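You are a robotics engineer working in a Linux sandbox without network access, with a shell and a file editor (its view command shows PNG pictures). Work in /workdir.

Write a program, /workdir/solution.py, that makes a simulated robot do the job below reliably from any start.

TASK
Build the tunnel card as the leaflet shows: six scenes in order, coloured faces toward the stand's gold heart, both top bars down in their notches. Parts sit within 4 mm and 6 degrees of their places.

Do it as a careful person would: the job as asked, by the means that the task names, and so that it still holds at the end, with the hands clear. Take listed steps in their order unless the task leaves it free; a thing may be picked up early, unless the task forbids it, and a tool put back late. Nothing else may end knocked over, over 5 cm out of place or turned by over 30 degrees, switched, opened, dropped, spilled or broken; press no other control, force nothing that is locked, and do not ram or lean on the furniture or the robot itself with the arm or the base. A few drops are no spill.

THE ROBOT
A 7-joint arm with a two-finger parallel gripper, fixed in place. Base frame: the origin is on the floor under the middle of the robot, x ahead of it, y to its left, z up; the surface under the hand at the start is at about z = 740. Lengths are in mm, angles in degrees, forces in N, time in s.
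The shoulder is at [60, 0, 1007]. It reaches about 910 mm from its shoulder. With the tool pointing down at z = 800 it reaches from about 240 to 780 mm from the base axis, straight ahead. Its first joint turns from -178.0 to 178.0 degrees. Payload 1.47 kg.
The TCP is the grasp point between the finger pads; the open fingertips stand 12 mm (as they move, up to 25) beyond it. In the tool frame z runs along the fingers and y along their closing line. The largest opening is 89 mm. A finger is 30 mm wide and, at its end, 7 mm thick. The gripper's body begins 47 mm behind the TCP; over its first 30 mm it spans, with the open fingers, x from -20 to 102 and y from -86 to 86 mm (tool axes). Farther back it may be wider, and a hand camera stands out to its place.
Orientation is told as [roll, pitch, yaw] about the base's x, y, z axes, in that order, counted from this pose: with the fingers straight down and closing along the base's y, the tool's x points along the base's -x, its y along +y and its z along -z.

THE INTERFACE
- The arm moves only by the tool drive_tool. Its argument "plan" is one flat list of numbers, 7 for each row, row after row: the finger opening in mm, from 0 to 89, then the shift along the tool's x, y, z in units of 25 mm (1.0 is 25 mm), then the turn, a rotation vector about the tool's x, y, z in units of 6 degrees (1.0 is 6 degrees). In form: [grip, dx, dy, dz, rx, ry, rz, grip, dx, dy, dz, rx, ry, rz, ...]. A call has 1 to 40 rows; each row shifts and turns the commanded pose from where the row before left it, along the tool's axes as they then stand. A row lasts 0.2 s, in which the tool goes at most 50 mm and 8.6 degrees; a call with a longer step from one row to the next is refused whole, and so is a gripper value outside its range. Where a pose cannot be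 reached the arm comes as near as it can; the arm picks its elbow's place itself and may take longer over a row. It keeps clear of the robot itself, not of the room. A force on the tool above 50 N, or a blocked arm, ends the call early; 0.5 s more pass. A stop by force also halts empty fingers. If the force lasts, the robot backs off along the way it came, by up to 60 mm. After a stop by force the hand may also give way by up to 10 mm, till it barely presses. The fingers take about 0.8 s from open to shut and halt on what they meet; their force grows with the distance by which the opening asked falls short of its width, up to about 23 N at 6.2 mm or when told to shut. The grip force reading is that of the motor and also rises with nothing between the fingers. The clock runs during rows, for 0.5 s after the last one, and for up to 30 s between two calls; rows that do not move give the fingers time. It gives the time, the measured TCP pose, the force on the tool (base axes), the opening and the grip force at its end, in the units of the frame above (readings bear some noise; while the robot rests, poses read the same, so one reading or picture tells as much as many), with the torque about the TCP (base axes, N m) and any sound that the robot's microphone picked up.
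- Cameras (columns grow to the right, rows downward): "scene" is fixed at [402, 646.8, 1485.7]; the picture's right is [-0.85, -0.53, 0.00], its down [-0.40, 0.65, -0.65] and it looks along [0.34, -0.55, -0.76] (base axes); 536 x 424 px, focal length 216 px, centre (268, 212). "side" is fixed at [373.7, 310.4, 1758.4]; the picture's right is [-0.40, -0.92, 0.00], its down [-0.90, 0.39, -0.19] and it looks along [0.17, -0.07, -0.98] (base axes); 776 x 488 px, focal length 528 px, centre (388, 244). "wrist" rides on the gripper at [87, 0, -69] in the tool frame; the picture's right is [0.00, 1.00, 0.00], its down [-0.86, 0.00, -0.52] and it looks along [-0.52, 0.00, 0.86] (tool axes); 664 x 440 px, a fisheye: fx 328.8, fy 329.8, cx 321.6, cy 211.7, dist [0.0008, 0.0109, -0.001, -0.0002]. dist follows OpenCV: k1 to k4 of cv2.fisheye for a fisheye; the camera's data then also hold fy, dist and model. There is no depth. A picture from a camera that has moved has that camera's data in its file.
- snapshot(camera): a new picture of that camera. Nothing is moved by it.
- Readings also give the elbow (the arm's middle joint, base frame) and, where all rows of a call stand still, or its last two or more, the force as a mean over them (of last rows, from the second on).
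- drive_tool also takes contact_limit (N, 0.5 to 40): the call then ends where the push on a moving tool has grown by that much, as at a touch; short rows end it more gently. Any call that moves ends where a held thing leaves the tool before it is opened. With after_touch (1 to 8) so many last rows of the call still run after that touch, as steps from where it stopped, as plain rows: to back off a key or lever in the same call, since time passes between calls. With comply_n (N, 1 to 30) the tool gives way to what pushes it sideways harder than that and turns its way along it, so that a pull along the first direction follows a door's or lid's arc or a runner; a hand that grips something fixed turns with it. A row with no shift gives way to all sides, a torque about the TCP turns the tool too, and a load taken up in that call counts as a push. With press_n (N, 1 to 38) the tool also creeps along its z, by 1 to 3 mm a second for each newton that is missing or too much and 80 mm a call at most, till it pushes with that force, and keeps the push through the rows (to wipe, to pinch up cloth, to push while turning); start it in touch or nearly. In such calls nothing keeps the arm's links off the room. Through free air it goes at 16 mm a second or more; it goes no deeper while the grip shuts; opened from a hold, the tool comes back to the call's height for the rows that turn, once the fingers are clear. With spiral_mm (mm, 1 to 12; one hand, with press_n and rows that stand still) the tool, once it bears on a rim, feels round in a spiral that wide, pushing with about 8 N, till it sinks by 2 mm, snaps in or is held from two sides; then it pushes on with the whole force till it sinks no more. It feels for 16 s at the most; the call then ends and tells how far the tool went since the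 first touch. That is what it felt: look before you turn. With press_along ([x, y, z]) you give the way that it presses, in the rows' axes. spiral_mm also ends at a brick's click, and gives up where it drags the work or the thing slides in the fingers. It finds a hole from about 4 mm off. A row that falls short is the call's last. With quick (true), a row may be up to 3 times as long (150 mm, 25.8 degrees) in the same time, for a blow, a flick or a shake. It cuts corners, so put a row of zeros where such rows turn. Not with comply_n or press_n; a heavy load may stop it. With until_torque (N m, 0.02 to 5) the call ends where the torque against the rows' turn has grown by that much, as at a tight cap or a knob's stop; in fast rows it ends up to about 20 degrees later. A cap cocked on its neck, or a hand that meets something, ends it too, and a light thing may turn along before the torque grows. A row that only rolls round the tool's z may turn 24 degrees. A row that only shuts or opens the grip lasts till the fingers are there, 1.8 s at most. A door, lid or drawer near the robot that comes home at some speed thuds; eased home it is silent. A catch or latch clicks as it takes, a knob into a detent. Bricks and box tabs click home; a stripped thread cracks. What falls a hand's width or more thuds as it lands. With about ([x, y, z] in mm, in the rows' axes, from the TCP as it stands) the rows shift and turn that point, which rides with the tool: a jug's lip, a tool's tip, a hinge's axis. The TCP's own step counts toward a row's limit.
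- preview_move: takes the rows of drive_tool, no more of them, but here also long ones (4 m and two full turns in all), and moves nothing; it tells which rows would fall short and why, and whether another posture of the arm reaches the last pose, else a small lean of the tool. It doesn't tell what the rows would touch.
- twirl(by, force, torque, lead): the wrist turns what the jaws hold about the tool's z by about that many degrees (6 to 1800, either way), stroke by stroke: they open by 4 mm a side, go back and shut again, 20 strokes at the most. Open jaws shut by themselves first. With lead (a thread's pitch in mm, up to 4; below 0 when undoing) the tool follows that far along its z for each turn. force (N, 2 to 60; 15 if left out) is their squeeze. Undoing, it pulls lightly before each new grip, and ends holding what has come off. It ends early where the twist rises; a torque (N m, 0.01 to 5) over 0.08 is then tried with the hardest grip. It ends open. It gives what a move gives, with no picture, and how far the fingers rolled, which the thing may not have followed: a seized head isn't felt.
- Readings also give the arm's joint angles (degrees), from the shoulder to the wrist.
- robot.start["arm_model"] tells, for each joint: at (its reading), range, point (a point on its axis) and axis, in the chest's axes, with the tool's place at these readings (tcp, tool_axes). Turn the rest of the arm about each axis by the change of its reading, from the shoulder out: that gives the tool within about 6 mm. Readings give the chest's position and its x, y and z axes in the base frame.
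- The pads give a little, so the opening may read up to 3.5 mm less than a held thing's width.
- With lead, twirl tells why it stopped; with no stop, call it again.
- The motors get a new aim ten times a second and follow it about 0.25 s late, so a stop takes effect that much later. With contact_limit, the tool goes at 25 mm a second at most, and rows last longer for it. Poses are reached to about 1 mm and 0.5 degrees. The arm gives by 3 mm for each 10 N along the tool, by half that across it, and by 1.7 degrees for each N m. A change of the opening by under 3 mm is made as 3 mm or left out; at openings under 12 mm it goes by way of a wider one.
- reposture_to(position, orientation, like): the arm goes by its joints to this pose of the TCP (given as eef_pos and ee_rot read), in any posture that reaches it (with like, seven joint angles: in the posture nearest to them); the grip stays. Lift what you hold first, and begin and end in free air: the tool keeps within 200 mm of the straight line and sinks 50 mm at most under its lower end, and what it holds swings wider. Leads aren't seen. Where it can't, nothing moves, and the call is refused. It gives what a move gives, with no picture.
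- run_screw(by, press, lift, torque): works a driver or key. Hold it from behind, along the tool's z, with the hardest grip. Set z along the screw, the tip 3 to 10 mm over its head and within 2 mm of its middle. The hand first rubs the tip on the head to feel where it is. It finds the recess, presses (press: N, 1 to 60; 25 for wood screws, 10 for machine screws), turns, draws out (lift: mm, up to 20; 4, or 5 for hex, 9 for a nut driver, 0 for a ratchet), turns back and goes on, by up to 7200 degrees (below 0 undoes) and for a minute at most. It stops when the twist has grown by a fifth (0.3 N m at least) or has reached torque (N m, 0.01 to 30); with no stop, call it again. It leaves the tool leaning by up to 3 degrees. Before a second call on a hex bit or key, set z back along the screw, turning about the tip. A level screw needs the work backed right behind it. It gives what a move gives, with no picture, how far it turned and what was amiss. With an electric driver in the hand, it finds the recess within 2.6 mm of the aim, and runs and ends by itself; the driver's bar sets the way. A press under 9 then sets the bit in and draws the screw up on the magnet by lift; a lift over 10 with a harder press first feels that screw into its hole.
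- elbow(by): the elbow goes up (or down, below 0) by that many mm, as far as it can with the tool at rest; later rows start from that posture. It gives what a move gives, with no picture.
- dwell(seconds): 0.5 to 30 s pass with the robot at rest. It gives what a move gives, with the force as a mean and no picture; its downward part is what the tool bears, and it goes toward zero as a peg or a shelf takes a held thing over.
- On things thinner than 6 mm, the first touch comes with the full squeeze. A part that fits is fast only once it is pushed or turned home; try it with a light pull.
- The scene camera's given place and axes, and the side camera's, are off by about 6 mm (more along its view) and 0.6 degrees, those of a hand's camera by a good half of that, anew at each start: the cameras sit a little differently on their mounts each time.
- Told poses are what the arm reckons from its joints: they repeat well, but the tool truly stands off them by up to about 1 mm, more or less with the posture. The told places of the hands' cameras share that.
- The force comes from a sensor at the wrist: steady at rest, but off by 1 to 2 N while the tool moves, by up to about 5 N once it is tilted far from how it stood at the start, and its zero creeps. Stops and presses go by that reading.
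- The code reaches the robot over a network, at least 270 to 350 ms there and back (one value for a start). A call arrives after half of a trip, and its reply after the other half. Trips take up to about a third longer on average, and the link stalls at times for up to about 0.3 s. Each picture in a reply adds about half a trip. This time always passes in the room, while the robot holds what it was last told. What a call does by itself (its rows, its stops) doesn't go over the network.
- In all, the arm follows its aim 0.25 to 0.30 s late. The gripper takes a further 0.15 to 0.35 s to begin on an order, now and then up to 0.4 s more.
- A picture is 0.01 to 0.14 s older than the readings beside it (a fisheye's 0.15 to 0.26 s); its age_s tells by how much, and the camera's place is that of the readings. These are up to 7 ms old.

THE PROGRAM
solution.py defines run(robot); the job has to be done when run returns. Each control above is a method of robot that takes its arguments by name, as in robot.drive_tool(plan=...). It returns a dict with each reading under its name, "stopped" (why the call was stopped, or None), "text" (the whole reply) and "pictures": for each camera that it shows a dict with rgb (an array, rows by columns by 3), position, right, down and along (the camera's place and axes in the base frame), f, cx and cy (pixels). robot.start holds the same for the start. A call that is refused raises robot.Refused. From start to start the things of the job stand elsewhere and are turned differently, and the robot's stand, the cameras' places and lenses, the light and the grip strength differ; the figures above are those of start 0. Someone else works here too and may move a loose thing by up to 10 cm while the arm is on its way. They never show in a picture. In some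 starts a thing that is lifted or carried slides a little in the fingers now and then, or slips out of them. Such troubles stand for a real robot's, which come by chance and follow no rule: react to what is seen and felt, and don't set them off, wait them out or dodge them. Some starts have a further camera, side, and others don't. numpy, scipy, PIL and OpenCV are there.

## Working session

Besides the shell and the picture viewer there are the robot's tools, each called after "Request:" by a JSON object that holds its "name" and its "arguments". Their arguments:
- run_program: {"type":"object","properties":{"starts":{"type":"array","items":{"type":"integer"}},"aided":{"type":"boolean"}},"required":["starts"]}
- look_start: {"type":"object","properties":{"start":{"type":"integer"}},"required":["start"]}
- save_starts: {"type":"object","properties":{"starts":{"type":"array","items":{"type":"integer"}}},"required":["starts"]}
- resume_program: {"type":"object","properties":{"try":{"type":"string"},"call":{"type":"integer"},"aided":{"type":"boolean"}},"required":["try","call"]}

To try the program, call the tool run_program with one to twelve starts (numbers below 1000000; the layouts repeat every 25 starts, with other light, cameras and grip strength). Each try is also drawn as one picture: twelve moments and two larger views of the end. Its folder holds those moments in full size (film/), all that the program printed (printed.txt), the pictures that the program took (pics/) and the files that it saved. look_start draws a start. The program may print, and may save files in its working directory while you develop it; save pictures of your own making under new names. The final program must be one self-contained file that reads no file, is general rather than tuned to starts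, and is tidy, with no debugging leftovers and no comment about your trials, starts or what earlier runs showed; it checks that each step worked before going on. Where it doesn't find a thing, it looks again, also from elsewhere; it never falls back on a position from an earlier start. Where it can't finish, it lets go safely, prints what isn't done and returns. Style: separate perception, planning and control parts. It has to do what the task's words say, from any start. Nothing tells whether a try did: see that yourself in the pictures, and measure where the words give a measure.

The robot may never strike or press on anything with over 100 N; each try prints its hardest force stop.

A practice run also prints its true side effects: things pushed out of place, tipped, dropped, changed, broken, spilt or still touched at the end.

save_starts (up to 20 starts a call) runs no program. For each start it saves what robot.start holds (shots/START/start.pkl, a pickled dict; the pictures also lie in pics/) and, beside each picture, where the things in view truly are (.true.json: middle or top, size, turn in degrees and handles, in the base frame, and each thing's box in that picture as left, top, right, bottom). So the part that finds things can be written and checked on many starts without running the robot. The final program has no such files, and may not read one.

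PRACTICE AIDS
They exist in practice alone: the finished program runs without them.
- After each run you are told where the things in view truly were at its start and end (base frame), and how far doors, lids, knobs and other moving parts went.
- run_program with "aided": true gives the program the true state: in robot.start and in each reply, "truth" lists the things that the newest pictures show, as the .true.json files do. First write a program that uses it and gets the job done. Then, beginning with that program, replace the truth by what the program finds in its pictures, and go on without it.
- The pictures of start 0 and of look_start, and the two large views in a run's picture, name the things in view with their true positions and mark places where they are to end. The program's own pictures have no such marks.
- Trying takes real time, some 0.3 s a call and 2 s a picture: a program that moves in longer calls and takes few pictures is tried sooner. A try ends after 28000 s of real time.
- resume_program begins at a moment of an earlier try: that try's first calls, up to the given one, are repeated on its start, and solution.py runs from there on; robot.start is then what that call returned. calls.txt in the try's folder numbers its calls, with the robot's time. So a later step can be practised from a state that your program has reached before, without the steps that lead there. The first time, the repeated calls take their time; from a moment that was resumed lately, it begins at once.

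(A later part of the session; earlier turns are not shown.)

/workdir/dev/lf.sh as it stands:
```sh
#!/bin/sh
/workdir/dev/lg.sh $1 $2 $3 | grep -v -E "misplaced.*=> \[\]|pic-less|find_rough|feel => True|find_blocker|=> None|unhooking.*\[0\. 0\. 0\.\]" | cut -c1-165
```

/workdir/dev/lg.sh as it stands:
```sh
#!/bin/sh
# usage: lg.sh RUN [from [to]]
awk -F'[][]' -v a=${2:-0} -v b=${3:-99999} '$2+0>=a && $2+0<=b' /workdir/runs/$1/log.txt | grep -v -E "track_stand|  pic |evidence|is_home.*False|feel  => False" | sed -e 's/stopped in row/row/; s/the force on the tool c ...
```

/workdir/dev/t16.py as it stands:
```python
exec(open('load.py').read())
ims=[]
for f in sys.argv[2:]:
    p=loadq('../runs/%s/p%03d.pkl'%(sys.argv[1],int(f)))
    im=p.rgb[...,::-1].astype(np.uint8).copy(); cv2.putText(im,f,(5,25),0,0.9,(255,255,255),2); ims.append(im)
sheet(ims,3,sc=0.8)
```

Request:
{"name": "run_program", "arguments": {"starts": [136,137,138,139,140,141,142,143,144,145,146,147]}}

```text
start 136: the program ran to its end; ended at 834 s after 516 calls; force stops 0; side effects: none; picture: runs/031_start136/film.png
truly, at the start (base frame, mm): sky scene card middle [509.0, 115.0, 801.0], turned -90.0 degrees; mountain scene card middle [463.0, 565.0, 801.0], turned -90.0 degrees; forest scene card middle [554.0, 115.0, 801.0], turned -90.0 degrees; cottage scene card middle [554.0, 565.0, 801.0], turned -90.0 degrees; garden scene card middle [464.0, 115.0, 801.0], turned -90.0 degrees; window scene card middle [505.0, 565.0, 802.0], turned -90.0 degrees; notched top bar middle [387.0, 428.0, 765.0], turned 0.0 degrees; notched top bar middle [387.0, 252.0, 765.0], turned 0.0 degrees; teal work board middle [472.0, 340.0, 752.0], turned -90.0 degrees; grooved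 card stand middle [532.0, 340.0, 775.0], turned -90.0 degrees
truly, at the end (base frame, mm): sky scene card middle [587.0, 340.0, 823.0], turned -90.0 degrees; mountain scene card middle [565.0, 341.0, 823.0], turned -90.0 degrees; forest scene card middle [543.0, 340.0, 823.0], turned -90.0 degrees; cottage scene card middle [521.0, 340.0, 823.0], turned -90.0 degrees; garden scene card middle [499.0, 339.0, 823.0], turned -90.0 degrees; window scene card middle [477.0, 339.0, 823.0], turned -90.0 degrees; notched top bar middle [532.0, 385.0, 873.0], turned -90.0 degrees; notched top bar middle [532.0, 295.0, 873.0], turned -90.0 degrees; grooved card stand middle [532.0, 340.0, 775.0], turned -90.0 degrees; teal work board middle [472.0, 340.0, 752.0], turned -90.0 degrees
mountain card: it slipped out of the fingers
window card: it slipped out of the fingers
The tunnel card is built.

start 137: the program ran to its end; ended at 877 s after 494 calls; force stops 0; side effects: none; picture: runs/031_start137/film.png
truly, at the start (base frame, mm): sky scene card middle [659.0, -35.0, 801.0], turned -90.0 degrees; mountain scene card middle [614.0, 415.0, 801.0], turned -90.0 degrees; forest scene card middle [704.0, -35.0, 801.0], turned -90.0 degrees; cottage scene card middle [704.0, 415.0, 801.0], turned -90.0 degrees; garden scene card middle [614.0, -35.0, 801.0], turned -90.0 degrees; window scene card middle [655.0, 415.0, 802.0], turned -90.0 degrees; notched top bar middle [537.0, 278.0, 765.0], turned 0.0 degrees; notched top bar middle [537.0, 102.0, 765.0], turned 0.0 degrees; teal work board middle [622.0, 190.0, 752.0], turned -90.0 degrees; grooved card stand middle [682.0, 190.0, 775.0], turned -90.0 degrees
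truly, at the end (base frame, mm): sky scene card middle [737.0, 191.0, 823.0], turned -90.0 degrees; mountain scene card middle [715.0, 190.0, 823.0], turned -90.0 degrees; forest scene card middle [693.0, 190.0, 823.0], turned -90.0 degrees; cottage scene card middle [671.0, 189.0, 823.0], turned -90.0 degrees; garden scene card middle [649.0, 190.0, 823.0], turned -90.0 degrees; window scene card middle [627.0, 189.0, 823.0], turned -90.0 degrees; notched top bar middle [681.0, 235.0, 873.0], turned -90.0 degrees; notched top bar middle [681.0, 145.0, 873.0], turned -89.0 degrees; grooved card stand middle [682.0, 190.0, 775.0], turned -90.0 degrees; teal work board middle [622.0, 190.0, 752.0], turned -90.0 degrees; tunnel card leaflet middle [924.0, 143.0, 873.0], turned -96.0 degrees
mountain card: it slipped out of the fingers
forest card: it slipped out of the fingers
right bar: it slipped out of the fingers
The tunnel card is built.

start 138: the program ran to its end; ended at 948 s after 561 calls; force stops 0; side effects: none; picture: runs/031_start138/film.png
truly, at the start (base frame, mm): sky scene card middle [509.0, -35.0, 801.0], turned -90.0 degrees; mountain scene card middle [464.0, 415.0, 801.0], turned -90.0 degrees; forest scene card middle [554.0, -35.0, 801.0], turned -90.0 degrees; cottage scene card middle [554.0, 415.0, 801.0], turned -90.0 degrees; garden scene card middle [464.0, -35.0, 801.0], turned -90.0 degrees; window scene card middle [505.0, 415.0, 802.0], turned -90.0 degrees; notched top bar middle [387.0, 278.0, 765.0], turned 0.0 degrees; notched top bar middle [387.0, 102.0, 765.0], turned 0.0 degrees; grooved card stand middle [532.0, 190.0, 775.0], turned -90.0 degrees; teal work board middle [472.0, 190.0, 752.0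], turned -90.0 degrees
truly, at the end (base frame, mm): sky scene card middle [587.0, 191.0, 823.0], turned -90.0 degrees; mountain scene card middle [565.0, 191.0, 823.0], turned -90.0 degrees; forest scene card middle [543.0, 190.0, 823.0], turned -90.0 degrees; cottage scene card middle [521.0, 190.0, 823.0], turned -90.0 degrees; garden scene card middle [499.0, 190.0, 823.0], turned -90.0 degrees; window scene card middle [477.0, 190.0, 823.0], turned -90.0 degrees; notched top bar middle [532.0, 235.0, 873.0], turned -89.0 degrees; notched top bar middle [532.0, 145.0, 873.0], turned -90.0 degrees; grooved card stand middle [532.0, 190.0, 775.0], turned -90.0 degrees; teal work board middle [472.0, 190.0, 752.0], turned -90.0 degrees
mountain card: it slipped out of the fingers
garden card: it slipped out of the fingers
right bar: it slipped out of the fingers
The tunnel card is built.

start 139: the program ran to its end; ended at 1587 s after 859 calls; force stops 0; side effects: none; picture: runs/031_start139/film.png
truly, at the start (base frame, mm): sky scene card middle [509.0, -35.0, 801.0], turned -90.0 degrees; mountain scene card middle [464.0, 415.0, 801.0], turned -90.0 degrees; forest scene card middle [554.0, -35.0, 801.0], turned -90.0 degrees; cottage scene card middle [554.0, 415.0, 801.0], turned -90.0 degrees; garden scene card middle [464.0, -35.0, 801.0], turned -90.0 degrees; window scene card middle [505.0, 415.0, 802.0], turned -90.0 degrees; notched top bar middle [387.0, 278.0, 765.0], turned 0.0 degrees; notched top bar middle [387.0, 102.0, 765.0], turned 0.0 degrees; grooved card stand middle [532.0, 190.0, 775.0], turned -90.0 degrees; teal work board middle [472.0, 190.0, 752.0], turned -90.0 degrees; tunnel card leaflet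 middle [770.0, 149.0, 873.0], turned -86.0 degrees
truly, at the end (base frame, mm): sky scene card middle [587.0, 189.0, 823.0], turned -90.0 degrees; mountain scene card middle [565.0, 189.0, 823.0], turned -90.0 degrees; forest scene card middle [543.0, 190.0, 823.0], turned -90.0 degrees; cottage scene card middle [521.0, 189.0, 823.0], turned -90.0 degrees; garden scene card middle [499.0, 189.0, 823.0], turned -90.0 degrees; window scene card middle [477.0, 189.0, 823.0], turned -90.0 degrees; notched top bar middle [532.0, 234.0, 873.0], turned -90.0 degrees; notched top bar middle [532.0, 144.0, 873.0], turned 91.0 degrees; grooved card stand middle [532.0, 190.0, 775.0], turned -90.0 degrees; teal work board middle [472.0, 190.0, 752.0], turned -90.0 degrees; tunnel card leaflet middle [770.0, 149.0, 873.0], turned -86.0 degrees
sky card: it slipped out of the fingers
right bar: it slipped out of the fingers
left bar: it slipped out of the fingers
The tunnel card is built.

start 140: the program ran to its end; ended at 2570 s after 1298 calls; force stops 0; side effects: none; picture: runs/031_start140/film.png
truly, at the start (base frame, mm): sky scene card middle [509.0, 115.0, 801.0], turned -90.0 degrees; mountain scene card middle [463.0, 565.0, 801.0], turned -90.0 degrees; forest scene card middle [554.0, 115.0, 801.0], turned -90.0 degrees; cottage scene card middle [554.0, 565.0, 801.0], turned -90.0 degrees; garden scene card middle [464.0, 115.0, 801.0], turned -90.0 degrees; window scene card middle [505.0, 565.0, 802.0], turned -90.0 degrees; notched top bar middle [387.0, 428.0, 765.0], turned 0.0 degrees; notched top bar middle [387.0, 252.0, 765.0], turned 0.0 degrees; grooved card stand middle [532.0, 340.0, 775.0], turned -90.0 degrees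; teal work board middle [472.0, 340.0, 752.0], turned -90.0 degrees; tunnel card leaflet middle [777.0, 299.0, 873.0], turned -91.0 degrees
truly, at the end (base frame, mm): sky scene card middle [584.0, 337.0, 823.0], turned -87.0 degrees; mountain scene card middle [562.0, 337.0, 823.0], turned -87.0 degrees; forest scene card middle [540.0, 335.0, 823.0], turned -87.0 degrees; cottage scene card middle [518.0, 335.0, 823.0], turned -87.0 degrees; garden scene card middle [496.0, 334.0, 823.0], turned -87.0 degrees; window scene card middle [474.0, 333.0, 823.0], turned -87.0 degrees; notched top bar middle [527.0, 380.0, 873.0], turned -88.0 degrees; notched top bar middle [531.0, 290.0, 873.0], turned -88.0 degrees; grooved card stand middle [529.0, 335.0, 775.0], turned -87.0 degrees; teal work board middle [472.0, 340.0, 752.0], turned -90.0 degrees; tunnel card leaflet middle [777.0, 299.0, 873.0], turned -91.0 degrees
forest card: it slipped out of the fingers
window card: it slipped out of the fingers
left bar: it slipped out of the fingers
The tunnel card is built.

start 141: the program ran to its end; ended at 1052 s after 599 calls; force stops 0; side effects: none; picture: runs/031_start141/film.png
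truly, at the start (base frame, mm): sky scene card middle [509.0, 65.0, 801.0], turned -90.0 degrees; mountain scene card middle [463.0, 515.0, 801.0], turned -90.0 degrees; forest scene card middle [554.0, 65.0, 801.0], turned -90.0 degrees; cottage scene card middle [554.0, 515.0, 801.0], turned -90.0 degrees; garden scene card middle [464.0, 65.0, 801.0], turned -90.0 degrees; window scene card middle [505.0, 515.0, 802.0], turned -90.0 degrees; notched top bar middle [387.0, 378.0, 765.0], turned 0.0 degrees; notched top bar middle [387.0, 202.0, 765.0], turned 0.0 degrees; grooved card stand middle [532.0, 290.0, 775.0], turned -90.0 degrees; teal work board middle [472.0, 290.0, 752.0], turned -90.0 degrees
truly, at the end (base frame, mm): sky scene card middle [587.0, 289.0, 823.0], turned -90.0 degrees; mountain scene card middle [565.0, 289.0, 823.0], turned -90.0 degrees; forest scene card middle [543.0, 289.0, 823.0], turned -90.0 degrees; cottage scene card middle [521.0, 289.0, 823.0], turned -90.0 degrees; garden scene card middle [499.0, 289.0, 823.0], turned -90.0 degrees; window scene card middle [477.0, 290.0, 823.0], turned -90.0 degrees; notched top bar middle [532.0, 335.0, 873.0], turned -90.0 degrees; notched top bar middle [532.0, 245.0, 873.0], turned -90.0 degrees; grooved card stand middle [532.0, 290.0, 775.0], turned -90.0 degrees; teal work board middle [472.0, 290.0, 752.0], turned -90.0 degrees; tunnel card leaflet middle [770.0, 263.0, 873.0], turned -92.0 degrees
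sky card: it slipped out of the fingers
sky card: the hand was held up on its way
cottage card: it slipped out of the fingers
right bar: it slipped out of the fingers
The tunnel card is built.

start 142: the program ran to its end; ended at 6533 s after 3241 calls; force stops 0; side effects: none; picture: runs/031_start142/film.png
truly, at the start (base frame, mm): sky scene card middle [559.0, 15.0, 801.0], turned -90.0 degrees; mountain scene card middle [514.0, 465.0, 801.0], turned -90.0 degrees; forest scene card middle [604.0, 15.0, 801.0], turned -90.0 degrees; cottage scene card middle [604.0, 465.0, 801.0], turned -90.0 degrees; garden scene card middle [514.0, 15.0, 801.0], turned -90.0 degrees; window scene card middle [555.0, 465.0, 802.0], turned -90.0 degrees; notched top bar middle [437.0, 328.0, 765.0], turned 0.0 degrees; notched top bar middle [437.0, 152.0, 765.0], turned 0.0 degrees; teal work board middle [522.0, 240.0, 752.0], turned -90.0 degrees; grooved card stand middle [582.0, 240.0, 775.0], turned -90.0 degrees
truly, at the end (base frame, mm): sky scene card middle [616.0, 235.0, 823.0], turned -92.0 degrees; mountain scene card middle [594.0, 236.0, 823.0], turned -92.0 degrees; forest scene card middle [572.0, 236.0, 823.0], turned -92.0 degrees; cottage scene card middle [550.0, 237.0, 823.0], turned -92.0 degrees; garden scene card middle [592.0, 23.0, 765.0], turned -7.0 degrees; window scene card middle [546.0, 461.0, 801.0], turned -92.0 degrees; notched top bar middle [420.0, 329.0, 765.0], turned -2.0 degrees; notched top bar middle [413.0, 154.0, 765.0], turned -2.0 degrees; grooved card stand middle [561.0, 237.0, 775.0], turned -92.0 degrees; teal work board middle [501.0, 238.0, 752.0], turned -92.0 degrees
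mountain card: it slipped out of the fingers
forest card: it slipped out of the fingers
forest card: the fingers met something before they were round it
forest card: the fingers met something before they were round it
garden card: it slipped out of the fingers
garden card: the way is out of reach
garden card: it does not go into its place
garden card: it slipped out of the fingers
garden card: it does not go into its place
garden card: it slipped out of the fingers
garden card: it does not go into its place
garden card: it does not go into its place
garden card: it does not go into its place
garden card: it slipped out of the fingers
garden card: the fingers met something before they were round it
garden card: it does not go into its place
garden card: it does not go into its place
garden card: the fingers met something before they were round it
garden card: the fingers met something before they were round it
garden card: the fingers met something before they were round it
garden card: the fingers met something before they were round it
garden card: it does not go into its place
garden card: the way is out of reach
garden card: it does not go into its place
garden card: it does not go into its place
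garden card: it does not go into its place
garden card: it does not go into its place
garden card: it does not go into its place
garden card: it does not go into its place
garden card: it slipped out of the fingers
garden card: the fingers met something before they were round it
garden card: the fingers met something before they were round it
garden card: the fingers met something before they were round it
garden card: the fingers met something before they were round it
garden card: the fingers met something before they were round it
garden card: the fingers met something before they were round it
garden card: it does not go into its place
garden card: it does not go into its place
Not in its seat: garden card, window card, right bar, left bar

start 143: the program ran to its end; ended at 1414 s after 793 calls; force stops 0; side effects: none; picture: runs/031_start143/film.png
truly, at the start (base frame, mm): sky scene card middle [609.0, 65.0, 801.0], turned -90.0 degrees; mountain scene card middle [563.0, 515.0, 801.0], turned -90.0 degrees; forest scene card middle [654.0, 65.0, 801.0], turned -90.0 degrees; cottage scene card middle [654.0, 515.0, 801.0], turned -90.0 degrees; garden scene card middle [564.0, 65.0, 801.0], turned -90.0 degrees; window scene card middle [605.0, 515.0, 802.0], turned -90.0 degrees; notched top bar middle [487.0, 378.0, 765.0], turned 0.0 degrees; notched top bar middle [487.0, 202.0, 765.0], turned 0.0 degrees; teal work board middle [572.0, 290.0, 752.0], turned -90.0 degrees
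truly, at the end (base frame, mm): sky scene card middle [687.0, 291.0, 823.0], turned -90.0 degrees; mountain scene card middle [665.0, 291.0, 823.0], turned -90.0 degrees; forest scene card middle [643.0, 291.0, 823.0], turned -90.0 degrees; cottage scene card middle [621.0, 290.0, 823.0], turned -90.0 degrees; garden scene card middle [599.0, 291.0, 823.0], turned -90.0 degrees; window scene card middle [577.0, 290.0, 823.0], turned -90.0 degrees; notched top bar middle [632.0, 336.0, 873.0], turned -90.0 degrees; notched top bar middle [632.0, 246.0, 873.0], turned -90.0 degrees; grooved card stand middle [632.0, 291.0, 775.0], turned -90.0 degrees; teal work board middle [572.0, 290.0, 752.0], turned -90.0 degrees
mountain card: it slipped out of the fingers
forest card: it slipped out of the fingers
forest card: it slid in the fingers and was put back
right bar: it slipped out of the fingers
The tunnel card is built.

start 144: the program ran to its end; ended at 1015 s after 589 calls; force stops 0; side effects: none; picture: runs/031_start144/film.png
truly, at the start (base frame, mm): sky scene card middle [559.0, 15.0, 801.0], turned -90.0 degrees; mountain scene card middle [514.0, 465.0, 801.0], turned -90.0 degrees; forest scene card middle [604.0, 15.0, 801.0], turned -90.0 degrees; cottage scene card middle [604.0, 465.0, 801.0], turned -90.0 degrees; garden scene card middle [514.0, 15.0, 801.0], turned -90.0 degrees; window scene card middle [555.0, 465.0, 802.0], turned -90.0 degrees; notched top bar middle [437.0, 328.0, 765.0], turned 0.0 degrees; notched top bar middle [437.0, 152.0, 765.0], turned 0.0 degrees; teal work board middle [522.0, 240.0, 752.0], turned -90.0 degrees; grooved card stand middle [582.0, 240.0, 775.0], turned -90.0 degrees
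truly, at the end (base frame, mm): sky scene card middle [637.0, 239.0, 823.0], turned -90.0 degrees; mountain scene card middle [615.0, 240.0, 823.0], turned -90.0 degrees; forest scene card middle [593.0, 241.0, 823.0], turned -90.0 degrees; cottage scene card middle [571.0, 241.0, 823.0], turned -90.0 degrees; garden scene card middle [549.0, 239.0, 823.0], turned -90.0 degrees; window scene card middle [527.0, 241.0, 823.0], turned -90.0 degrees; notched top bar middle [582.0, 285.0, 873.0], turned -90.0 degrees; notched top bar middle [582.0, 195.0, 873.0], turned -90.0 degrees; grooved card stand middle [582.0, 240.0, 775.0], turned -90.0 degrees; teal work board middle [522.0, 240.0, 752.0], turned -90.0 degrees
sky card: it slipped out of the fingers
garden card: it slipped out of the fingers
garden card: it slid in the fingers and was put back
right bar: it slipped out of the fingers
The tunnel card is built.

start 145: the program ran to its end; ended at 1107 s after 639 calls; force stops 0; side effects: none; picture: runs/031_start145/film.png
truly, at the start (base frame, mm): sky scene card middle [609.0, 65.0, 801.0], turned -90.0 degrees; mountain scene card middle [563.0, 515.0, 801.0], turned -90.0 degrees; forest scene card middle [654.0, 65.0, 801.0], turned -90.0 degrees; cottage scene card middle [654.0, 515.0, 801.0], turned -90.0 degrees; garden scene card middle [564.0, 65.0, 801.0], turned -90.0 degrees; window scene card middle [605.0, 515.0, 802.0], turned -90.0 degrees; notched top bar middle [487.0, 378.0, 765.0], turned 0.0 degrees; notched top bar middle [487.0, 202.0, 765.0], turned 0.0 degrees; teal work board middle [572.0, 290.0, 752.0], turned -90.0 degrees; grooved card stand middle [632.0, 290.0, 775.0], turned -90.0 degrees
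truly, at the end (base frame, mm): sky scene card middle [687.0, 290.0, 823.0], turned -90.0 degrees; mountain scene card middle [665.0, 291.0, 823.0], turned -90.0 degrees; forest scene card middle [643.0, 291.0, 823.0], turned -90.0 degrees; cottage scene card middle [621.0, 291.0, 823.0], turned -90.0 degrees; garden scene card middle [599.0, 290.0, 823.0], turned -90.0 degrees; window scene card middle [577.0, 290.0, 823.0], turned -90.0 degrees; notched top bar middle [632.0, 335.0, 873.0], turned -89.0 degrees; notched top bar middle [632.0, 245.0, 873.0], turned -89.0 degrees; grooved card stand middle [632.0, 290.0, 775.0], turned -90.0 degrees; teal work board middle [572.0, 290.0, 752.0], turned -90.0 degrees; tunnel card leaflet middle [881.0, 313.0, 873.0], turned -86.0 degrees
sky card: it slipped out of the fingers
garden card: it slipped out of the fingers
window card: it slipped out of the fingers
The tunnel card is built.

start 146: the program ran to its end; ended at 1244 s after 662 calls; force stops 0; side effects: none; picture: runs/031_start146/film.png
truly, at the start (base frame, mm): sky scene card middle [609.0, 65.0, 801.0], turned -90.0 degrees; mountain scene card middle [563.0, 515.0, 801.0], turned -90.0 degrees; forest scene card middle [654.0, 65.0, 801.0], turned -90.0 degrees; cottage scene card middle [654.0, 515.0, 801.0], turned -90.0 degrees; garden scene card middle [564.0, 65.0, 801.0], turned -90.0 degrees; window scene card middle [605.0, 515.0, 802.0], turned -90.0 degrees; notched top bar middle [487.0, 378.0, 765.0], turned 0.0 degrees; notched top bar middle [487.0, 202.0, 765.0], turned 0.0 degrees
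truly, at the end (base frame, mm): sky scene card middle [687.0, 291.0, 823.0], turned -90.0 degrees; mountain scene card middle [665.0, 291.0, 823.0], turned -90.0 degrees; forest scene card middle [880.0, 123.0, 744.0], turned -174.0 degrees; cottage scene card middle [654.0, 515.0, 801.0], turned -90.0 degrees; garden scene card middle [561.0, 65.0, 801.0], turned -90.0 degrees; window scene card middle [605.0, 515.0, 802.0], turned -90.0 degrees; notched top bar middle [487.0, 378.0, 765.0], turned 0.0 degrees; notched top bar middle [487.0, 202.0, 765.0], turned 0.0 degrees; grooved card stand middle [632.0, 291.0, 775.0], turned -90.0 degrees; teal work board middle [572.0, 290.0, 752.0], turned -90.0 degrees
forest card: it slipped out of the fingers
forest card: the fingers did not get hold of it alone
forest card: it is not seen well enough
forest card: no way to take it is found
forest card: it is not seen well enough
Not in its seat: forest card, cottage card, garden card, window card, right bar, left bar

start 147: the program ran to its end; ended at 962 s after 558 calls; force stops 0; side effects: none; picture: runs/031_start147/film.png
truly, at the start (base frame, mm): sky scene card middle [509.0, 115.0, 801.0], turned -90.0 degrees; mountain scene card middle [463.0, 565.0, 801.0], turned -90.0 degrees; forest scene card middle [554.0, 115.0, 801.0], turned -90.0 degrees; cottage scene card middle [554.0, 565.0, 801.0], turned -90.0 degrees; garden scene card middle [464.0, 115.0, 801.0], turned -90.0 degrees; window scene card middle [505.0, 565.0, 802.0], turned -90.0 degrees; notched top bar middle [387.0, 428.0, 765.0], turned 0.0 degrees; notched top bar middle [387.0, 252.0, 765.0], turned 0.0 degrees; teal work board middle [472.0, 340.0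, 752.0], turned -90.0 degrees; grooved card stand middle [532.0, 340.0, 775.0], turned -90.0 degrees
truly, at the end (base frame, mm): sky scene card middle [587.0, 340.0, 823.0], turned -90.0 degrees; mountain scene card middle [565.0, 341.0, 823.0], turned -90.0 degrees; forest scene card middle [543.0, 340.0, 823.0], turned -90.0 degrees; cottage scene card middle [521.0, 340.0, 823.0], turned -90.0 degrees; garden scene card middle [499.0, 341.0, 823.0], turned -90.0 degrees; window scene card middle [477.0, 340.0, 823.0], turned -90.0 degrees; notched top bar middle [532.0, 385.0, 873.0], turned -90.0 degrees; notched top bar middle [532.0, 295.0, 873.0], turned -90.0 degrees; grooved card stand middle [532.0, 340.0, 775.0], turned -90.0 degrees; teal work board middle [472.0, 340.0, 752.0], turned -90.0 degrees
mountain card: it slipped out of the fingers
garden card: it slipped out of the fingers
window card: it slipped out of the fingers
The tunnel card is built.
```

```bash
cd /workdir && dev/lf.sh 031_start142 150 2300 | grep -v -E "held_pose|fit_standing|is_home" | head -90
```

```text
[ 150.1] grasp width 1.6
[ 163.2] PRINT forced drop mountain card [595.4 285.5 998.1 89.6 -0.1 -0.3]
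[ 170.1] PRINT mountain card: it slipped out of the fingers
[ 186.1] search_stand [p19,p20,p21] => Fit([584.8 240.7 746.8 -0. -0. -0.1] hits 277 miss 47 doubt 0.16) (2.9s)
[ 221.3] fit_anyhow mountain card [p22,p23,p24,p25] => Fit([616.9 276.8 836.6 63. -39. -92.2] hits 423 miss 3 doubt 0.16) (3.2s)
[ 221.3] choose_transfer mountain card => T(depth 9 open 20 scoop 0 at [-35.3 66.2] pick [647.1 289.4 904.1 83.8 23. -49.9] -> hover 40 [513.6 466.1 799.3 69.3 -69.3
[ 252.5] grasp width 1.9
[ 277.3] stop [514.4 501.2 866. 89.8 -0. -30.1] row 24: touch [-1.0, -0.2, 0.9] w 1.9
[ 291.7] choose_transfer mountain card => T(depth 34 open 20 scoop 0 at [ 0. 43.3] pick [513.9 465.8 843.6 89.9 -0. -0.1] -> hover 44 [616.5 241.2 821.3 69.3 -69.2 -
[ 304.9] grasp width 1.6
[ 333.2] stop [616.4 240.7 865.7 90. 0.1 0.2] row 26: touch [-0.8, 0.2, 1.0] w 1.6
[ 356.4] choose_transfer forest card => T(depth 34 open 20 scoop 0 at [ 0. 43.3] pick [603.3 15.6 842.7 89.9 -0. -0.2] -> hover 44 [595.7 241.5 821.3 69.3 -69.2 -69.
[ 372.3] grasp width 1.6
[ 386.0] PRINT forced drop forest card [596.4 240.9 999.8 89.9 0.1 -0.1]
[ 392.9] PRINT forest card: it slipped out of the fingers
[ 441.2] fit_anyhow forest card [p39,p40,p41,p42] => Fit([595.2 240.9 836.7 77.8 -61.8 -79. ] hits 305 miss 42 doubt 0.21) (6.4s)
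[ 441.2] choose_transfer forest card => T(depth 34 open 13 scoop 0 at [ 0. 43.3] pick [594.2 231.3 879. 90.1 0. -12.8] -> hover 44 [595.7 240.9 821.3 69.2 -69.4 -69.
[ 462.2] stop [594.7 229.1 892.6 90.1 -0.2 -12.7] row 11: touch [-0.4, 0.1, 0.7] w 12.8
[ 464.3] grasp width 12.8
[ 464.3] PRINT forest card: the fingers met something before they were round it
[ 514.0] fit_anyhow forest card [p46,p47,p48,p49] => Fit([594.3 241.1 836.3 78.6 -62.5 -78.6] hits 304 miss 57 doubt 0.23) (5.3s)
[ 514.0] choose_transfer forest card => T(depth 34 open 13 scoop 0 at [ 0. 43.3] pick [594.3 231.5 878.6 -89.9 0. -12.8] -> hover 44 [595.7 240.9 821.3 69.2 -69.4 -6
[ 536.0] stop [595.7 228.5 892.6 -90. -0.4 -12.7] row 12: touch [-0.3, 0.0, 1.1] w 12.8
[ 537.9] grasp width 12.8
[ 537.9] PRINT forest card: the fingers met something before they were round it
[ 593.3] fit_anyhow forest card [p53,p54,p55,p56] => Fit([594.1 241.9 836.8 78.5 -62.7 -78.4] hits 285 miss 22 doubt 0.20) (6.5s)
[ 593.3] choose_transfer forest card => T(depth 22 open 20 scoop 0 at [-15.1 55.2] pick [594. 244.6 894. 90.1 -0. 2.3] -> hover 44 [595.8 241. 821.3 69.2 -69.4 -69.4
[ 617.2] grasp width 1.9
[ 640.6] stop [595.1 255.7 876.9 90. 0.1 14.9] row 26: touch [-1.4, 1.4, 0.7] w 1.9
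[ 663.5] choose_transfer cottage card => T(depth 30 open 20 scoop 0 at [-1.3 47.5] pick [603.6 467.6 847.4 89.9 -0. -15.1] -> hover 44 [573.1 241.1 821.3 69.2 -69.3 
[ 678.0] grasp width 1.9
[ 706.3] stop [572.9 242.2 869.2 90. 0. -14.9] row 26: touch [-1.4, 0.4, 0.5] w 1.9
[ 726.0] choose_transfer garden card => T(depth 34 open 20 scoop 0 at [ 0. 43.3] pick [513.6 16.1 843.2 89.8 -0. -0. ] -> hover 44 [551.1 241.6 821.3 69.3 -69.3 -69.
[ 741.8] grasp width 1.6
[ 752.7] stop [ 528.6 103.5 1000.1 89.8 0. 0.1] row 4: the held thing left the tool[-0.2, 0.4, -0.4] w 0.0
[ 755.0] PRINT garden card: it slipped out of the fingers
[ 800.6] fit_anyhow garden card [p74,p75,p76,p77] => Fit([577.9 54.4 763.8 0. 0. -90.1] hits 438 miss 5 doubt 0.10) (3.4s)
[ 800.6] choose_transfer garden card => T(depth 9 open 19 scoop 45 at [ 25.9 -68.3] pick [515.5 28.7 778.2 -90.1 -45. 0.1] -> hover 40 [513.4 16.1 799.3 -69.3 -69.3 
[ 835.2] grasp width 9.6
[ 840.0] PRINT garden card: the way is out of reach
[ 848.1] stop [514.5 28.8 851.4 -90.1 -44.9 0.1] row 33: touch [-0.5, 0.3, -0.7] w 1.9
[ 909.3] fit_anyhow garden card [p81,p82,p83,p84] => Fit([579.5 55.5 758.2 -8.4 8.1 -86. ] hits 426 miss 9 doubt 0.16) (3.4s)
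[ 909.3] misplaced [p78,p79,p80,p81,p82,p83] => [right bar] 
[ 980.4] fit_anyhow right bar [p90,p91,p92,p93] => Fit([420.2 153.2 764. 67.6 -69.5 -71.1] hits 223 miss 7 doubt 0.23) (3.0s)
[ 980.4] choose_transfer garden card => T(depth 14 open 17 scoop 30 at [ 25.9 -63.3] pick [523. 25.8 778.1 93.7 -49.3 -3.3] -> hover 40 [513.4 16.1 799.3 -69.3 -69.3
[1012.2] grasp width 8.8
[1039.4] stop [514.4 42.1 888.2 -89.9 -0.1 0.3] row 12: touch [-0.2, 0.9, 1.7] w 1.9
[1046.5] stop [512.5 41.7 888.6 -89.9 -0.1 -0. ] row 12: touch [-0.3, 0.2, 0.1] w 1.9
[1052.2] stop [515.6 42.8 888.3 -90. 0. 0.2] row 11: touch [-0.6, 1.4, 1.2] w 1.9
[1060.6] stop [511.3 42. 887.6 -90. -0.1 0.1] row 12: touch [-0.4, 0.8, 0.8] w 1.9
[1066.6] stop [515.9 43. 887.3 -90.1 -0.1 0.3] row 12: touch [-0.3, 0.6, 1.0] w 1.9
[1073.8] stop [514.1 42.5 886.8 -90.1 -0.1 0.5] row 12: touch [0.0, 0.6, 0.5] w 1.9
[1075.2] PRINT garden card: it does not go into its place
[1092.6] stop [513.5 42.5 887. -90.1 0.2 0.4] row 18: touch [0.1, 0.3, -0.1] w 1.9
[1099.8] stop [513. 42.5 886.9 -90. 0. 0.2] row 16: touch [-0.1, 0.5, 1.0] w 1.9
[1108.4] stop [514.7 42.1 886.7 -90. 0.1 0.3] row 18: touch [-0.3, 0.6, 1.4] w 1.9
[1119.7] stop [512. 42.1 886.1 -90.2 -0.1 0.2] row 18: touch [-0.1, 0.6, 0.9] w 1.9
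[1131.1] stop [516.4 43.2 886. -89.9 0.1 0.3] row 18: touch [-0.1, 0.9, 1.1] w 1.9
[1142.4] stop [513.9 43. 885.8 -90.4 0. 0.2] row 18: touch [0.0, 0.4, 1.3] w 1.9
[1147.0] stop [513.9 42.6 885.3 -90.4 0.1 0.4] row 10: touch [-0.1, 0.7, 0.9] w 1.9
[1209.5] fit_anyhow garden card [p97,p98,p99,p100] => Fit([574.8 21.6 763.1 2.7 11.1 88.3] hits 417 miss 7 doubt 0.18) (3.0s)
[1209.5] misplaced [p94,p95,p96,p97,p98,p99] => [left bar] 
[1282.5] fit_anyhow left bar [p106,p107,p108,p109] => Fit([538.4 56.8 755. -86.9 0.6 -0.8] hits 64 miss 30 doubt 0.57) (6.6s)
[1326.3] fit_anyhow left bar [p110,p111,p112,p113] => Fit([536.5 56.6 754.6 -85.8 0.8 -1.9] hits 43 miss 44 doubt 0.64) (6.7s)
[1379.2] fit_anyhow left bar [p114,p115,p116,p117] => Fit([ 538.1 55.9 757.4 -3.5 -127.9 125.6] hits 55 miss 43 doubt 0.52) (5.7s)
[1416.0] fit_anyhow left bar [p118,p119,p120,p121] => Fit([538. 57.3 754.9 -82.2 0.5 -0.8] hits 45 miss 32 doubt 0.66) (5.4s)
[1460.6] fit_anyhow left bar [p122,p123,p124,p125] => Fit([ 534.9 56.9 762.5 -122. 5. 1.4] hits 58 miss 48 doubt 1.42) (5.9s)
[1511.1] fit_anyhow left bar [p126,p127,p128,p129] => Fit([ 538.1 56.1 757.5 -3.8 -128.7 125.5] hits 51 miss 40 doubt 0.54) (6.3s)
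[1550.2] fit_anyhow left bar [p130,p131,p132,p133] => Fit([424. 329.6 763.5 68.5 -71.1 -70.4] hits 170 miss 3 doubt 0.23) (2.3s)
[1550.2] choose_transfer garden card => T(depth 14 open 17 scoop 30 at [-2.8 63. ] pick [516.2 22.2 781.3 -74.8 -49.2 -9.9] -> hover 40 [513.4 16.1 799.3 69.3 -69.3 
[1578.2] grasp width 10.8
[1603.5] stop [513.5 18.2 880.3 90. -0. 14.8] row 15: touch [0.3, 0.8, 0.5] w 1.9
[1610.1] stop [513.1 18.7 880.6 90. -0.3 15.1] row 14: touch [0.0, 1.2, 0.9] w 1.9
[1616.8] stop [515.1 17.9 880.1 90. -0.1 14.7] row 15: touch [0.2, 1.3, 1.2] w 1.9
[1624.7] stop [511.1 18.6 880.1 90.1 0.3 14.9] row 15: touch [0.2, 1.4, 0.9] w 1.9
[1632.7] stop [516.4 18.9 879.9 90. -0.3 14.5] row 15: touch [0.0, 1.0, 0.5] w 1.9
[1638.9] stop [514.4 18.9 896.8 90. -0.1 15.1] row 5: the held thing left the tool[0.1, 1.0, 1.9] w 0.0
[1641.2] PRINT garden card: it slipped out of the fingers
[1696.6] fit_anyhow garden card [p137,p138,p139,p140] => Fit([ 457.1 13.4 760.3 -120. 120.3 -12.8] hits 534 miss 11 doubt 0.17) (3.4s)
[1696.6] misplaced [p134,p135,p136,p137,p138,p139] => [window card] 
[1712.4] choose_transfer garden card => T(depth 14 open 17 scoop 30 at [ 80.6 -59. ] pick [511.2 -65.6 780.8 42.8 26.4 -46.5] -> hover 40 [513.4 16.1 818.8 -0. -90. 
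[1743.8] grasp width 7.9
[1765.2] stop [513.9 -42.9 915.3 -90.3 0.1 -37.2] row 16: touch [0.0, 0.8, 0.7] w 1.9
[1772.0] stop [512.6 -43.2 915.6 -90.1 -0.2 -36.8] row 16: touch [-0.3, 0.6, 0.5] w 1.9
[1781.4] stop [515.1 -43.3 915.7 -90.2 -0.3 -36.7] row 16: touch [0.0, 0.5, 0.6] w 1.9
[1792.0] stop [511.3 -43.3 915.4 -90.1 -0.2 -37. ] row 16: touch [-0.4, 0.6, 0.2] w 1.9
[1798.6] stop [516.1 -43.7 917.2 -90. -0.1 -37.6] row 14: touch [-0.1, 0.5, -0.3] w 1.9
[1809.0] stop [513.6 -44.3 916. -90.2 -0. -37.7] row 15: touch [0.2, 0.7, -0.3] w 1.9
[1810.7] PRINT garden card: it does not go into its place
[1829.7] stop [513.4 -44. 920.4 -90.2 -0.1 -37.4] row 15: touch [0.2, 0.9, -0.1] w 1.9
```

```bash
cd /workdir && dev/lf.sh 031_start146 230 1300 | grep -v -E "held_pose|is_home" | head -50
```

```text
[ 235.0] PRINT forced drop forest card [ 648.6 177.9 1002.5 89.8 -0.2 0. ]
[ 241.8] PRINT forest card: it slipped out of the fingers
[ 287.4] fit_anyhow forest card [p30,p31,p32,p33] => Fit([703.3 128.4 758.3 -10.8 10.3 -92.9] hits 403 miss 11 doubt 0.14) (3.2s)
[ 287.4] choose_transfer forest card => T(depth 9 open 19 scoop 45 at [ 85.7 -52.5] pick [653.8 50.9 784.7 -37.9 -13.4 -36.6] -> hover 40 [651.3 64.3 821.2 -0.1 -90.
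[ 321.6] grasp width 18.6
[ 321.6] PRINT forest card: the fingers did not get hold of it alone
[ 373.2] fit_anyhow forest card [p37,p38,p39,p40] => Fit([819.9 89.5 835.2 0.8 171.8 1.4] hits 35 miss 1 doubt 2.07) (6.0s)
[ 404.9] fit_anyhow forest card [p41,p42,p43,p44] => Fit([828.4 79.1 840.8 -4. 171.2 -11.1] hits 63 miss 1 doubt 1.77) (7.6s)
[ 444.9] fit_anyhow forest card [p45,p46,p47,p48] => Fit([ 880.3 122.5 741.2 0. 0. -173.5] hits 310 miss 208 doubt 0.13) (7.7s)
[ 482.1] fit_anyhow forest card [p49,p50,p51,p52] => Fit([ 883. 122. 741.2 0. -0. -173.6] hits 200 miss 167 doubt 0.26) (6.7s)
[ 518.9] fit_anyhow forest card [p53,p54,p55,p56] => Fit([ 880.6 122.1 741.2 -179.7 -10. -0. ] hits 55 miss 4 doubt 0.43) (7.2s)
[ 564.7] fit_anyhow forest card [p57,p58,p59,p60] => Fit([ 879.6 121.6 744.4 -0. -0.2 -173.7] hits 314 miss 264 doubt 0.17) (6.6s)
[ 599.0] fit_anyhow forest card [p61,p62,p63,p64] => Fit([ 682.3 433.7 994.6 -15.2 -175.3 2.7] hits 2 miss 68 doubt 6.00) (5.4s)
[ 659.8] PRINT forest card: it is not seen well enough
[ 659.8] misplaced [p34,p35,p36] => [forest card] 
[ 713.5] fit_anyhow forest card [p76,p77,p78,p79] => Fit([ 880.7 121.7 741.2 0. -0. -173.3] hits 255 miss 222 doubt 0.19) (7.7s)
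[ 754.0] fit_anyhow forest card [p80,p81,p82,p83] => Fit([880.4 121. 741.2 179.7 10.2 0. ] hits 102 miss 5 doubt 0.22) (3.4s)
[ 762.4] PRINT forest card: no way to take it is found
[ 821.1] fit_anyhow forest card [p87,p88,p89,p90] => Fit([ 845.9 103.2 797.4 -102.8 74.4 36.3] hits 51 miss 1 doubt 1.42) (6.5s)
[ 854.6] fit_anyhow forest card [p91,p92,p93,p94] => Fit([879.8 121.8 739.5 -10.5 170.3 -9.9] hits 21 miss 7 doubt 2.77) (7.1s)
[ 901.2] fit_anyhow forest card [p95,p96,p97,p98] => Fit([ 880. 121.6 744.3 0. -0.1 -173.6] hits 313 miss 264 doubt 0.18) (6.7s)
[ 937.8] fit_anyhow forest card [p99,p100,p101,p102] => Fit([765.6 104.6 792.3 92.6 93.3 52.3] hits 163 miss 1 doubt 1.47) (6.4s)
[ 971.3] fit_anyhow forest card [p103,p104,p105,p106] => Fit([ 879.8 121.3 743.9 -0.2 -0.1 -173.6] hits 302 miss 269 doubt 0.16) (7.5s)
[1016.6] fit_anyhow forest card [p107,p108,p109,p110] => Fit([823.4 87.9 862.4 -3.3 139.9 21.9] hits 22 miss 1 doubt 2.88) (7.5s)
[1051.7] fit_anyhow forest card [p111,p112,p113,p114] => Fit([ 681.1 433.5 991.3 -14.4 -177.3 -2.5] hits 7 miss 59 doubt 3.30) (4.9s)
[1082.4] fit_anyhow forest card [p115,p116,p117,p118] => Fit([775.9 167.6 798.6 52. 64.8 -50.7] hits 52 miss 9 doubt 3.51) (4.9s)
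[1119.0] fit_anyhow forest card [p119,p120,p121,p122] => Fit([811.5 118.5 896. -5.5 135. -7.3] hits 53 miss 11 doubt 0.67) (7.1s)
[1154.0] fit_anyhow forest card [p123,p124,p125,p126] => Fit([770.8 105.2 819.2 106.7 -37.1 -58.3] hits 52 miss 38 doubt 3.58) (5.2s)
[1185.9] fit_anyhow forest card [p127,p128,p129,p130] => Fit([ 879.8 121.3 743.6 -0.2 -0.2 -173.6] hits 298 miss 277 doubt 0.18) (7.7s)
[1227.3] fit_anyhow forest card [p131,p132,p133,p134] => Fit([ 879.9 121.8 744.3 -0.1 -0.2 -173.7] hits 316 miss 263 doubt 0.17) (8.0s)
[1227.3] PRINT forest card: it is not seen well enough
[1243.4] PRINT Not in its seat: forest card, cottage card, garden card, window card, right bar, left bar
```

```bash
cd /workdir && awk -F'[][]' '$2+0>=700 && $2+0<=915' runs/031_start142/log.txt | grep -v evidence | cut -c1-200 | head -70; awk '$1>800 && $1<860' runs/031_start142/elbow.txt | cut -c1-150; cd dev; python t16.py 031_start142 74 76 77 78 81 84; cp ../pics/a.png ../pics/b.png; python t16.py 031_start146 30 31 32 33 37 45
```

```text
[ 706.3]   stop [572.9 242.2 869.2  90.    0.  -14.9] stopped in row 26: the force on the tool changed by as much as was ask [-1.4, 0.4, 0.5] w 1.9
[ 706.3] feel  => True 
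[ 716.4]   pic 66 [517.3 241.7 974.8  90.  -22.   -0.4]
[ 716.4] track_stand  [p66] => Fit([585.1 240.9 746.8  -0.   -0.   -0.1] hits 117 miss 0 doubt 0.15) 
[ 720.6]   pic 67 [482.3 242.7 954.6  89.6 -38.    0.2]
[ 720.6] track_stand  [p67] => Fit([584.1 241.6 746.8  -0.   -0.    0. ] hits 184 miss 4 doubt 0.14) 
[ 720.6] fit_standing  cottage card [p66,p67] => Fit([572.8 241.3 821.7  68.7 -68.9 -69.8] hits 148 miss 6 doubt 1.05) 
[ 720.6] is_home  cottage card => True 
[ 720.6] misplaced  [] => [] 
[ 726.0]   pic 68 [458.4  17.9 953.7  90.2 -22.   -0.2]
[ 726.0] track_stand  [p68] => Fit([584.1 241.6 746.8  -0.   -0.    0. ] hits 0 miss 0 doubt 4.00) 
[ 726.0] fit_standing  garden card [p68] => Fit([515.7  16.1 799.8  67.5 -67.8 -70.5] hits 121 miss 1 doubt 0.45) 
[ 726.0] is_home  garden card => False 
[ 726.0] misplaced  [] => [] 
[ 726.0] choose_transfer  garden card => T(depth 34 open 20 scoop 0 at [ 0.  43.3] pick [513.6  16.1 843.2  89.8  -0.   -0. ] -> hover 44 [551.1 241.6 821.3  69.3 -69.3 -69.3]) 
[ 726.0] unhooking  garden card => [0. 0. 0.] 
[ 738.8] feel  => False 
[ 741.8] grasp width 1.6
[ 743.1]   pic 69 [513.6  16.3 843.4  89.9   0.1  -0.1]
[ 749.0]   pic 70 [512.5  16.7 984.8  89.8  -0.   -0.1]
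[ 749.0] held_pose  p70 => [[512.5  17.3 937.3  69.3 -69.3 -69.5],0.4] 
[ 752.7]   stop [ 528.6  103.5 1000.1   89.8    0.     0.1] stopped in row 4: the held thing left the tool; the commanded pose is  [-0.2, 0.4, -0.4] w 0.0
[ 755.0] PRINT garden card: it slipped out of the fingers
[ 760.6]   pic 71 [ 459.9  441.3 1075.5  164.   -14.9   -0. ]
[ 765.8]   pic 72 [ 460.6  241.4 1075.8  148.9  -14.8   -0.2]
[ 771.0]   pic 73 [ 460.2   41.5 1075.4  129.2  -15.1   -0.1]
[ 771.0] track_stand  [p71,p72,p73] => Fit([585.  240.6 746.8  -0.   -0.   -0.1] hits 248 miss 8 doubt 0.16) 
[ 771.0] find_roughly  garden card [p71,p72,p73] => [528.5 111.1 841.8] 
[ 782.0]   pic 74 [ 526.8   67.5 1005.9  -93.2   -1.1  -14.8]
[ 788.2]   pic 75 [ 573.   114.1 1005.7    2.1   14.6    0.5]
[ 795.4]   pic 76 [ 508.3  150.8 1006.5  116.7   -6.6   13.1]
[ 800.6]   pic 77 [433.3  91.9 980.1 102.2 -34.3  -7.6]
[ 800.6] fit_anyhow  garden card [p74,p75,p76,p77] => Fit([577.9  54.4 763.8   0.    0.  -90.1] hits 438 miss 5 doubt 0.10) (3.4s)
[ 800.6] is_home  garden card => False 
[ 800.6] misplaced  [p71,p72,p73,p74,p75,p76] => [] 
[ 800.6] choose_transfer  garden card => T(depth 9 open 19 scoop 45 at [ 25.9 -68.3] pick [515.5  28.7 778.2 -90.1 -45.    0.1] -> hover 40 [513.4  16.1 799.3 -69.3 -69.3  69.3]) (4.4s)
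[ 800.6] unhooking  garden card => [0. 0. 0.] 
[ 832.5] feel  => False 
[ 835.2] grasp width 9.6
[ 840.0] PRINT garden card: the way is out of reach
[ 848.1]   stop [514.5  28.8 851.4 -90.1 -44.9   0.1] stopped in row 33: the force on the tool changed by as much as was ask [-0.5, 0.3, -0.7] w 1.9
[ 848.1] feel  => True 
[ 857.6]   pic-less reposture [-25. -29.  41. 157.  66.   5.  46.] -> [ -2. -26.   2. 162. -24.  -2. 114.] (0.23828374271998384, 0.22360677504513127)
[ 869.2]   pic 78 [ 458.8  440.6 1075.7  164.2  -15.1   -0.4]
[ 874.4]   pic 79 [ 459.6  241.7 1075.6  148.9  -14.9   -0. ]
[ 879.6]   pic 80 [ 459.7   41.4 1075.9  129.4  -15.1    0.1]
[ 879.6] track_stand  [p78,p79,p80] => Fit([569.9 236.7 746.8  -0.   -0.   -1.8] hits 243 miss 17 doubt 0.15) 
[ 879.6] track_stand  [p78,p79,p80] => Fit([569.9 236.8 746.8  -0.   -0.   -1.8] hits 247 miss 8 doubt 0.15) 
[ 879.6] find_roughly  garden card [p78,p79,p80] => [543.5  96.  841.8] 
[ 890.8]   pic 81 [ 540.5   52.4 1006.   -95.    -1.5  -14.8]
[ 897.0]   pic 82 [ 588.2   97.6 1006.5    0.2   14.6   -0. ]
[ 904.2]   pic 83 [ 524.3  137.  1006.1  114.9   -6.2   13.4]
[ 909.3]   pic 84 [447.5  81.2 980.1  99.8 -34.6  -6.1]
[ 909.3] fit_anyhow  garden card [p81,p82,p83,p84] => Fit([579.5  55.5 758.2  -8.4   8.1 -86. ] hits 426 miss 9 doubt 0.16) (3.4s)
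[ 909.3] is_home  garden card => False 
[ 909.3] misplaced  [p78,p79,p80,p81,p82,p83] => [right bar] 
800.6 433.3 91.1 980.5 102.2 -34.3 -7.4 -84.7 -28.1 1266.1 11.8 -39.8 2.5 163.7 1.3 21.0 -89.0
812.5 433.3 91.0 980.5 102.0 -34.3 -7.4 -84.9 -27.0 1266.0 11.7 -39.8 2.7 163.7 1.2 21.0 -88.7
819.8 501.4 28.0 933.0 -90.1 -45.1 0.2 43.1 -5.9 1304.0 19.9 -13.6 0.0 158.1 61.4 -16.1 44.0
826.5 501.4 27.7 794.9 -90.0 -45.2 0.0 207.9 63.0 1256.9 31.4 23.4 -26.6 161.9 -3.4 -47.9 104.2
827.7 500.9 28.5 794.1 -90.0 -45.2 0.0 208.7 63.8 1257.1 31.5 23.6 -26.4 161.9 -3.1 -48.1 104.3
829.0 501.1 28.7 794.2 -90.4 -44.7 0.6 205.9 64.9 1258.1 32.3 23.1 -26.5 161.9 -1.9 -46.9 103.9
830.2 500.3 28.7 793.2 -90.0 -45.2 0.0 210.0 63.9 1256.0 31.4 23.9 -26.3 161.9 -3.1 -48.4 104.4
832.5 515.0 28.5 778.0 -90.0 -45.2 0.0 229.9 71.1 1241.0 29.4 28.8 -24.8 158.1 -4.1 -49.5 106.1
833.9 515.6 27.5 779.8 -90.7 -45.5 0.1 230.1 70.0 1241.1 29.3 28.7 -24.7 158.1 -3.9 -49.7 106.5
835.2 515.7 27.7 779.8 -90.6 -45.5 0.0 230.1 70.0 1241.1 29.2 28.7 -24.7 158.1 -4.0 -49.8 106.5
837.1 517.6 28.3 803.6 -90.5 -45.4 0.1 203.0 58.0 1260.9 30.7 21.9 -26.1 159.6 -3.1 -44.6 103.7
840.0 515.2 29.1 974.0 -90.2 -44.7 0.2 59.7 -17.1 1304.1 35.4 -11.7 -15.8 136.4 123.9 -19.8 -23.3
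848.1 514.5 28.8 851.4 -90.1 -44.9 0.1 141.0 25.9 1291.9 34.1 7.0 -27.4 162.3 4.9 -33.2 93.1
849.5 514.4 28.8 851.4 -90.1 -44.9 0.1 141.0 25.9 1291.9 34.1 7.0 -27.4 162.3 4.9 -33.2 93.1
850.8 514.4 28.9 851.4 -90.1 -44.9 0.1 141.0 25.9 1291.9 34.1 7.0 -27.4 162.3 4.9 -33.2 93.1
852.7 494.6 29.0 872.3 -90.1 -44.9 0.1 102.1 2.9 1302.1 37.2 -2.3 -26.2 166.0 17.6 -29.6 81.8
854.7 494.2 28.8 970.7 -90.2 -44.6 0.2 -21.9 76.0 1283.0 -24.7 -28.8 40.7 157.1 65.5 4.9 46.1
857.6 494.5 28.9 971.0 -90.3 -44.8 0.2 -20.0 4.2 1294.0 -2.0 -25.7 1.7 162.5 -23.6 -1.7 113.9
```

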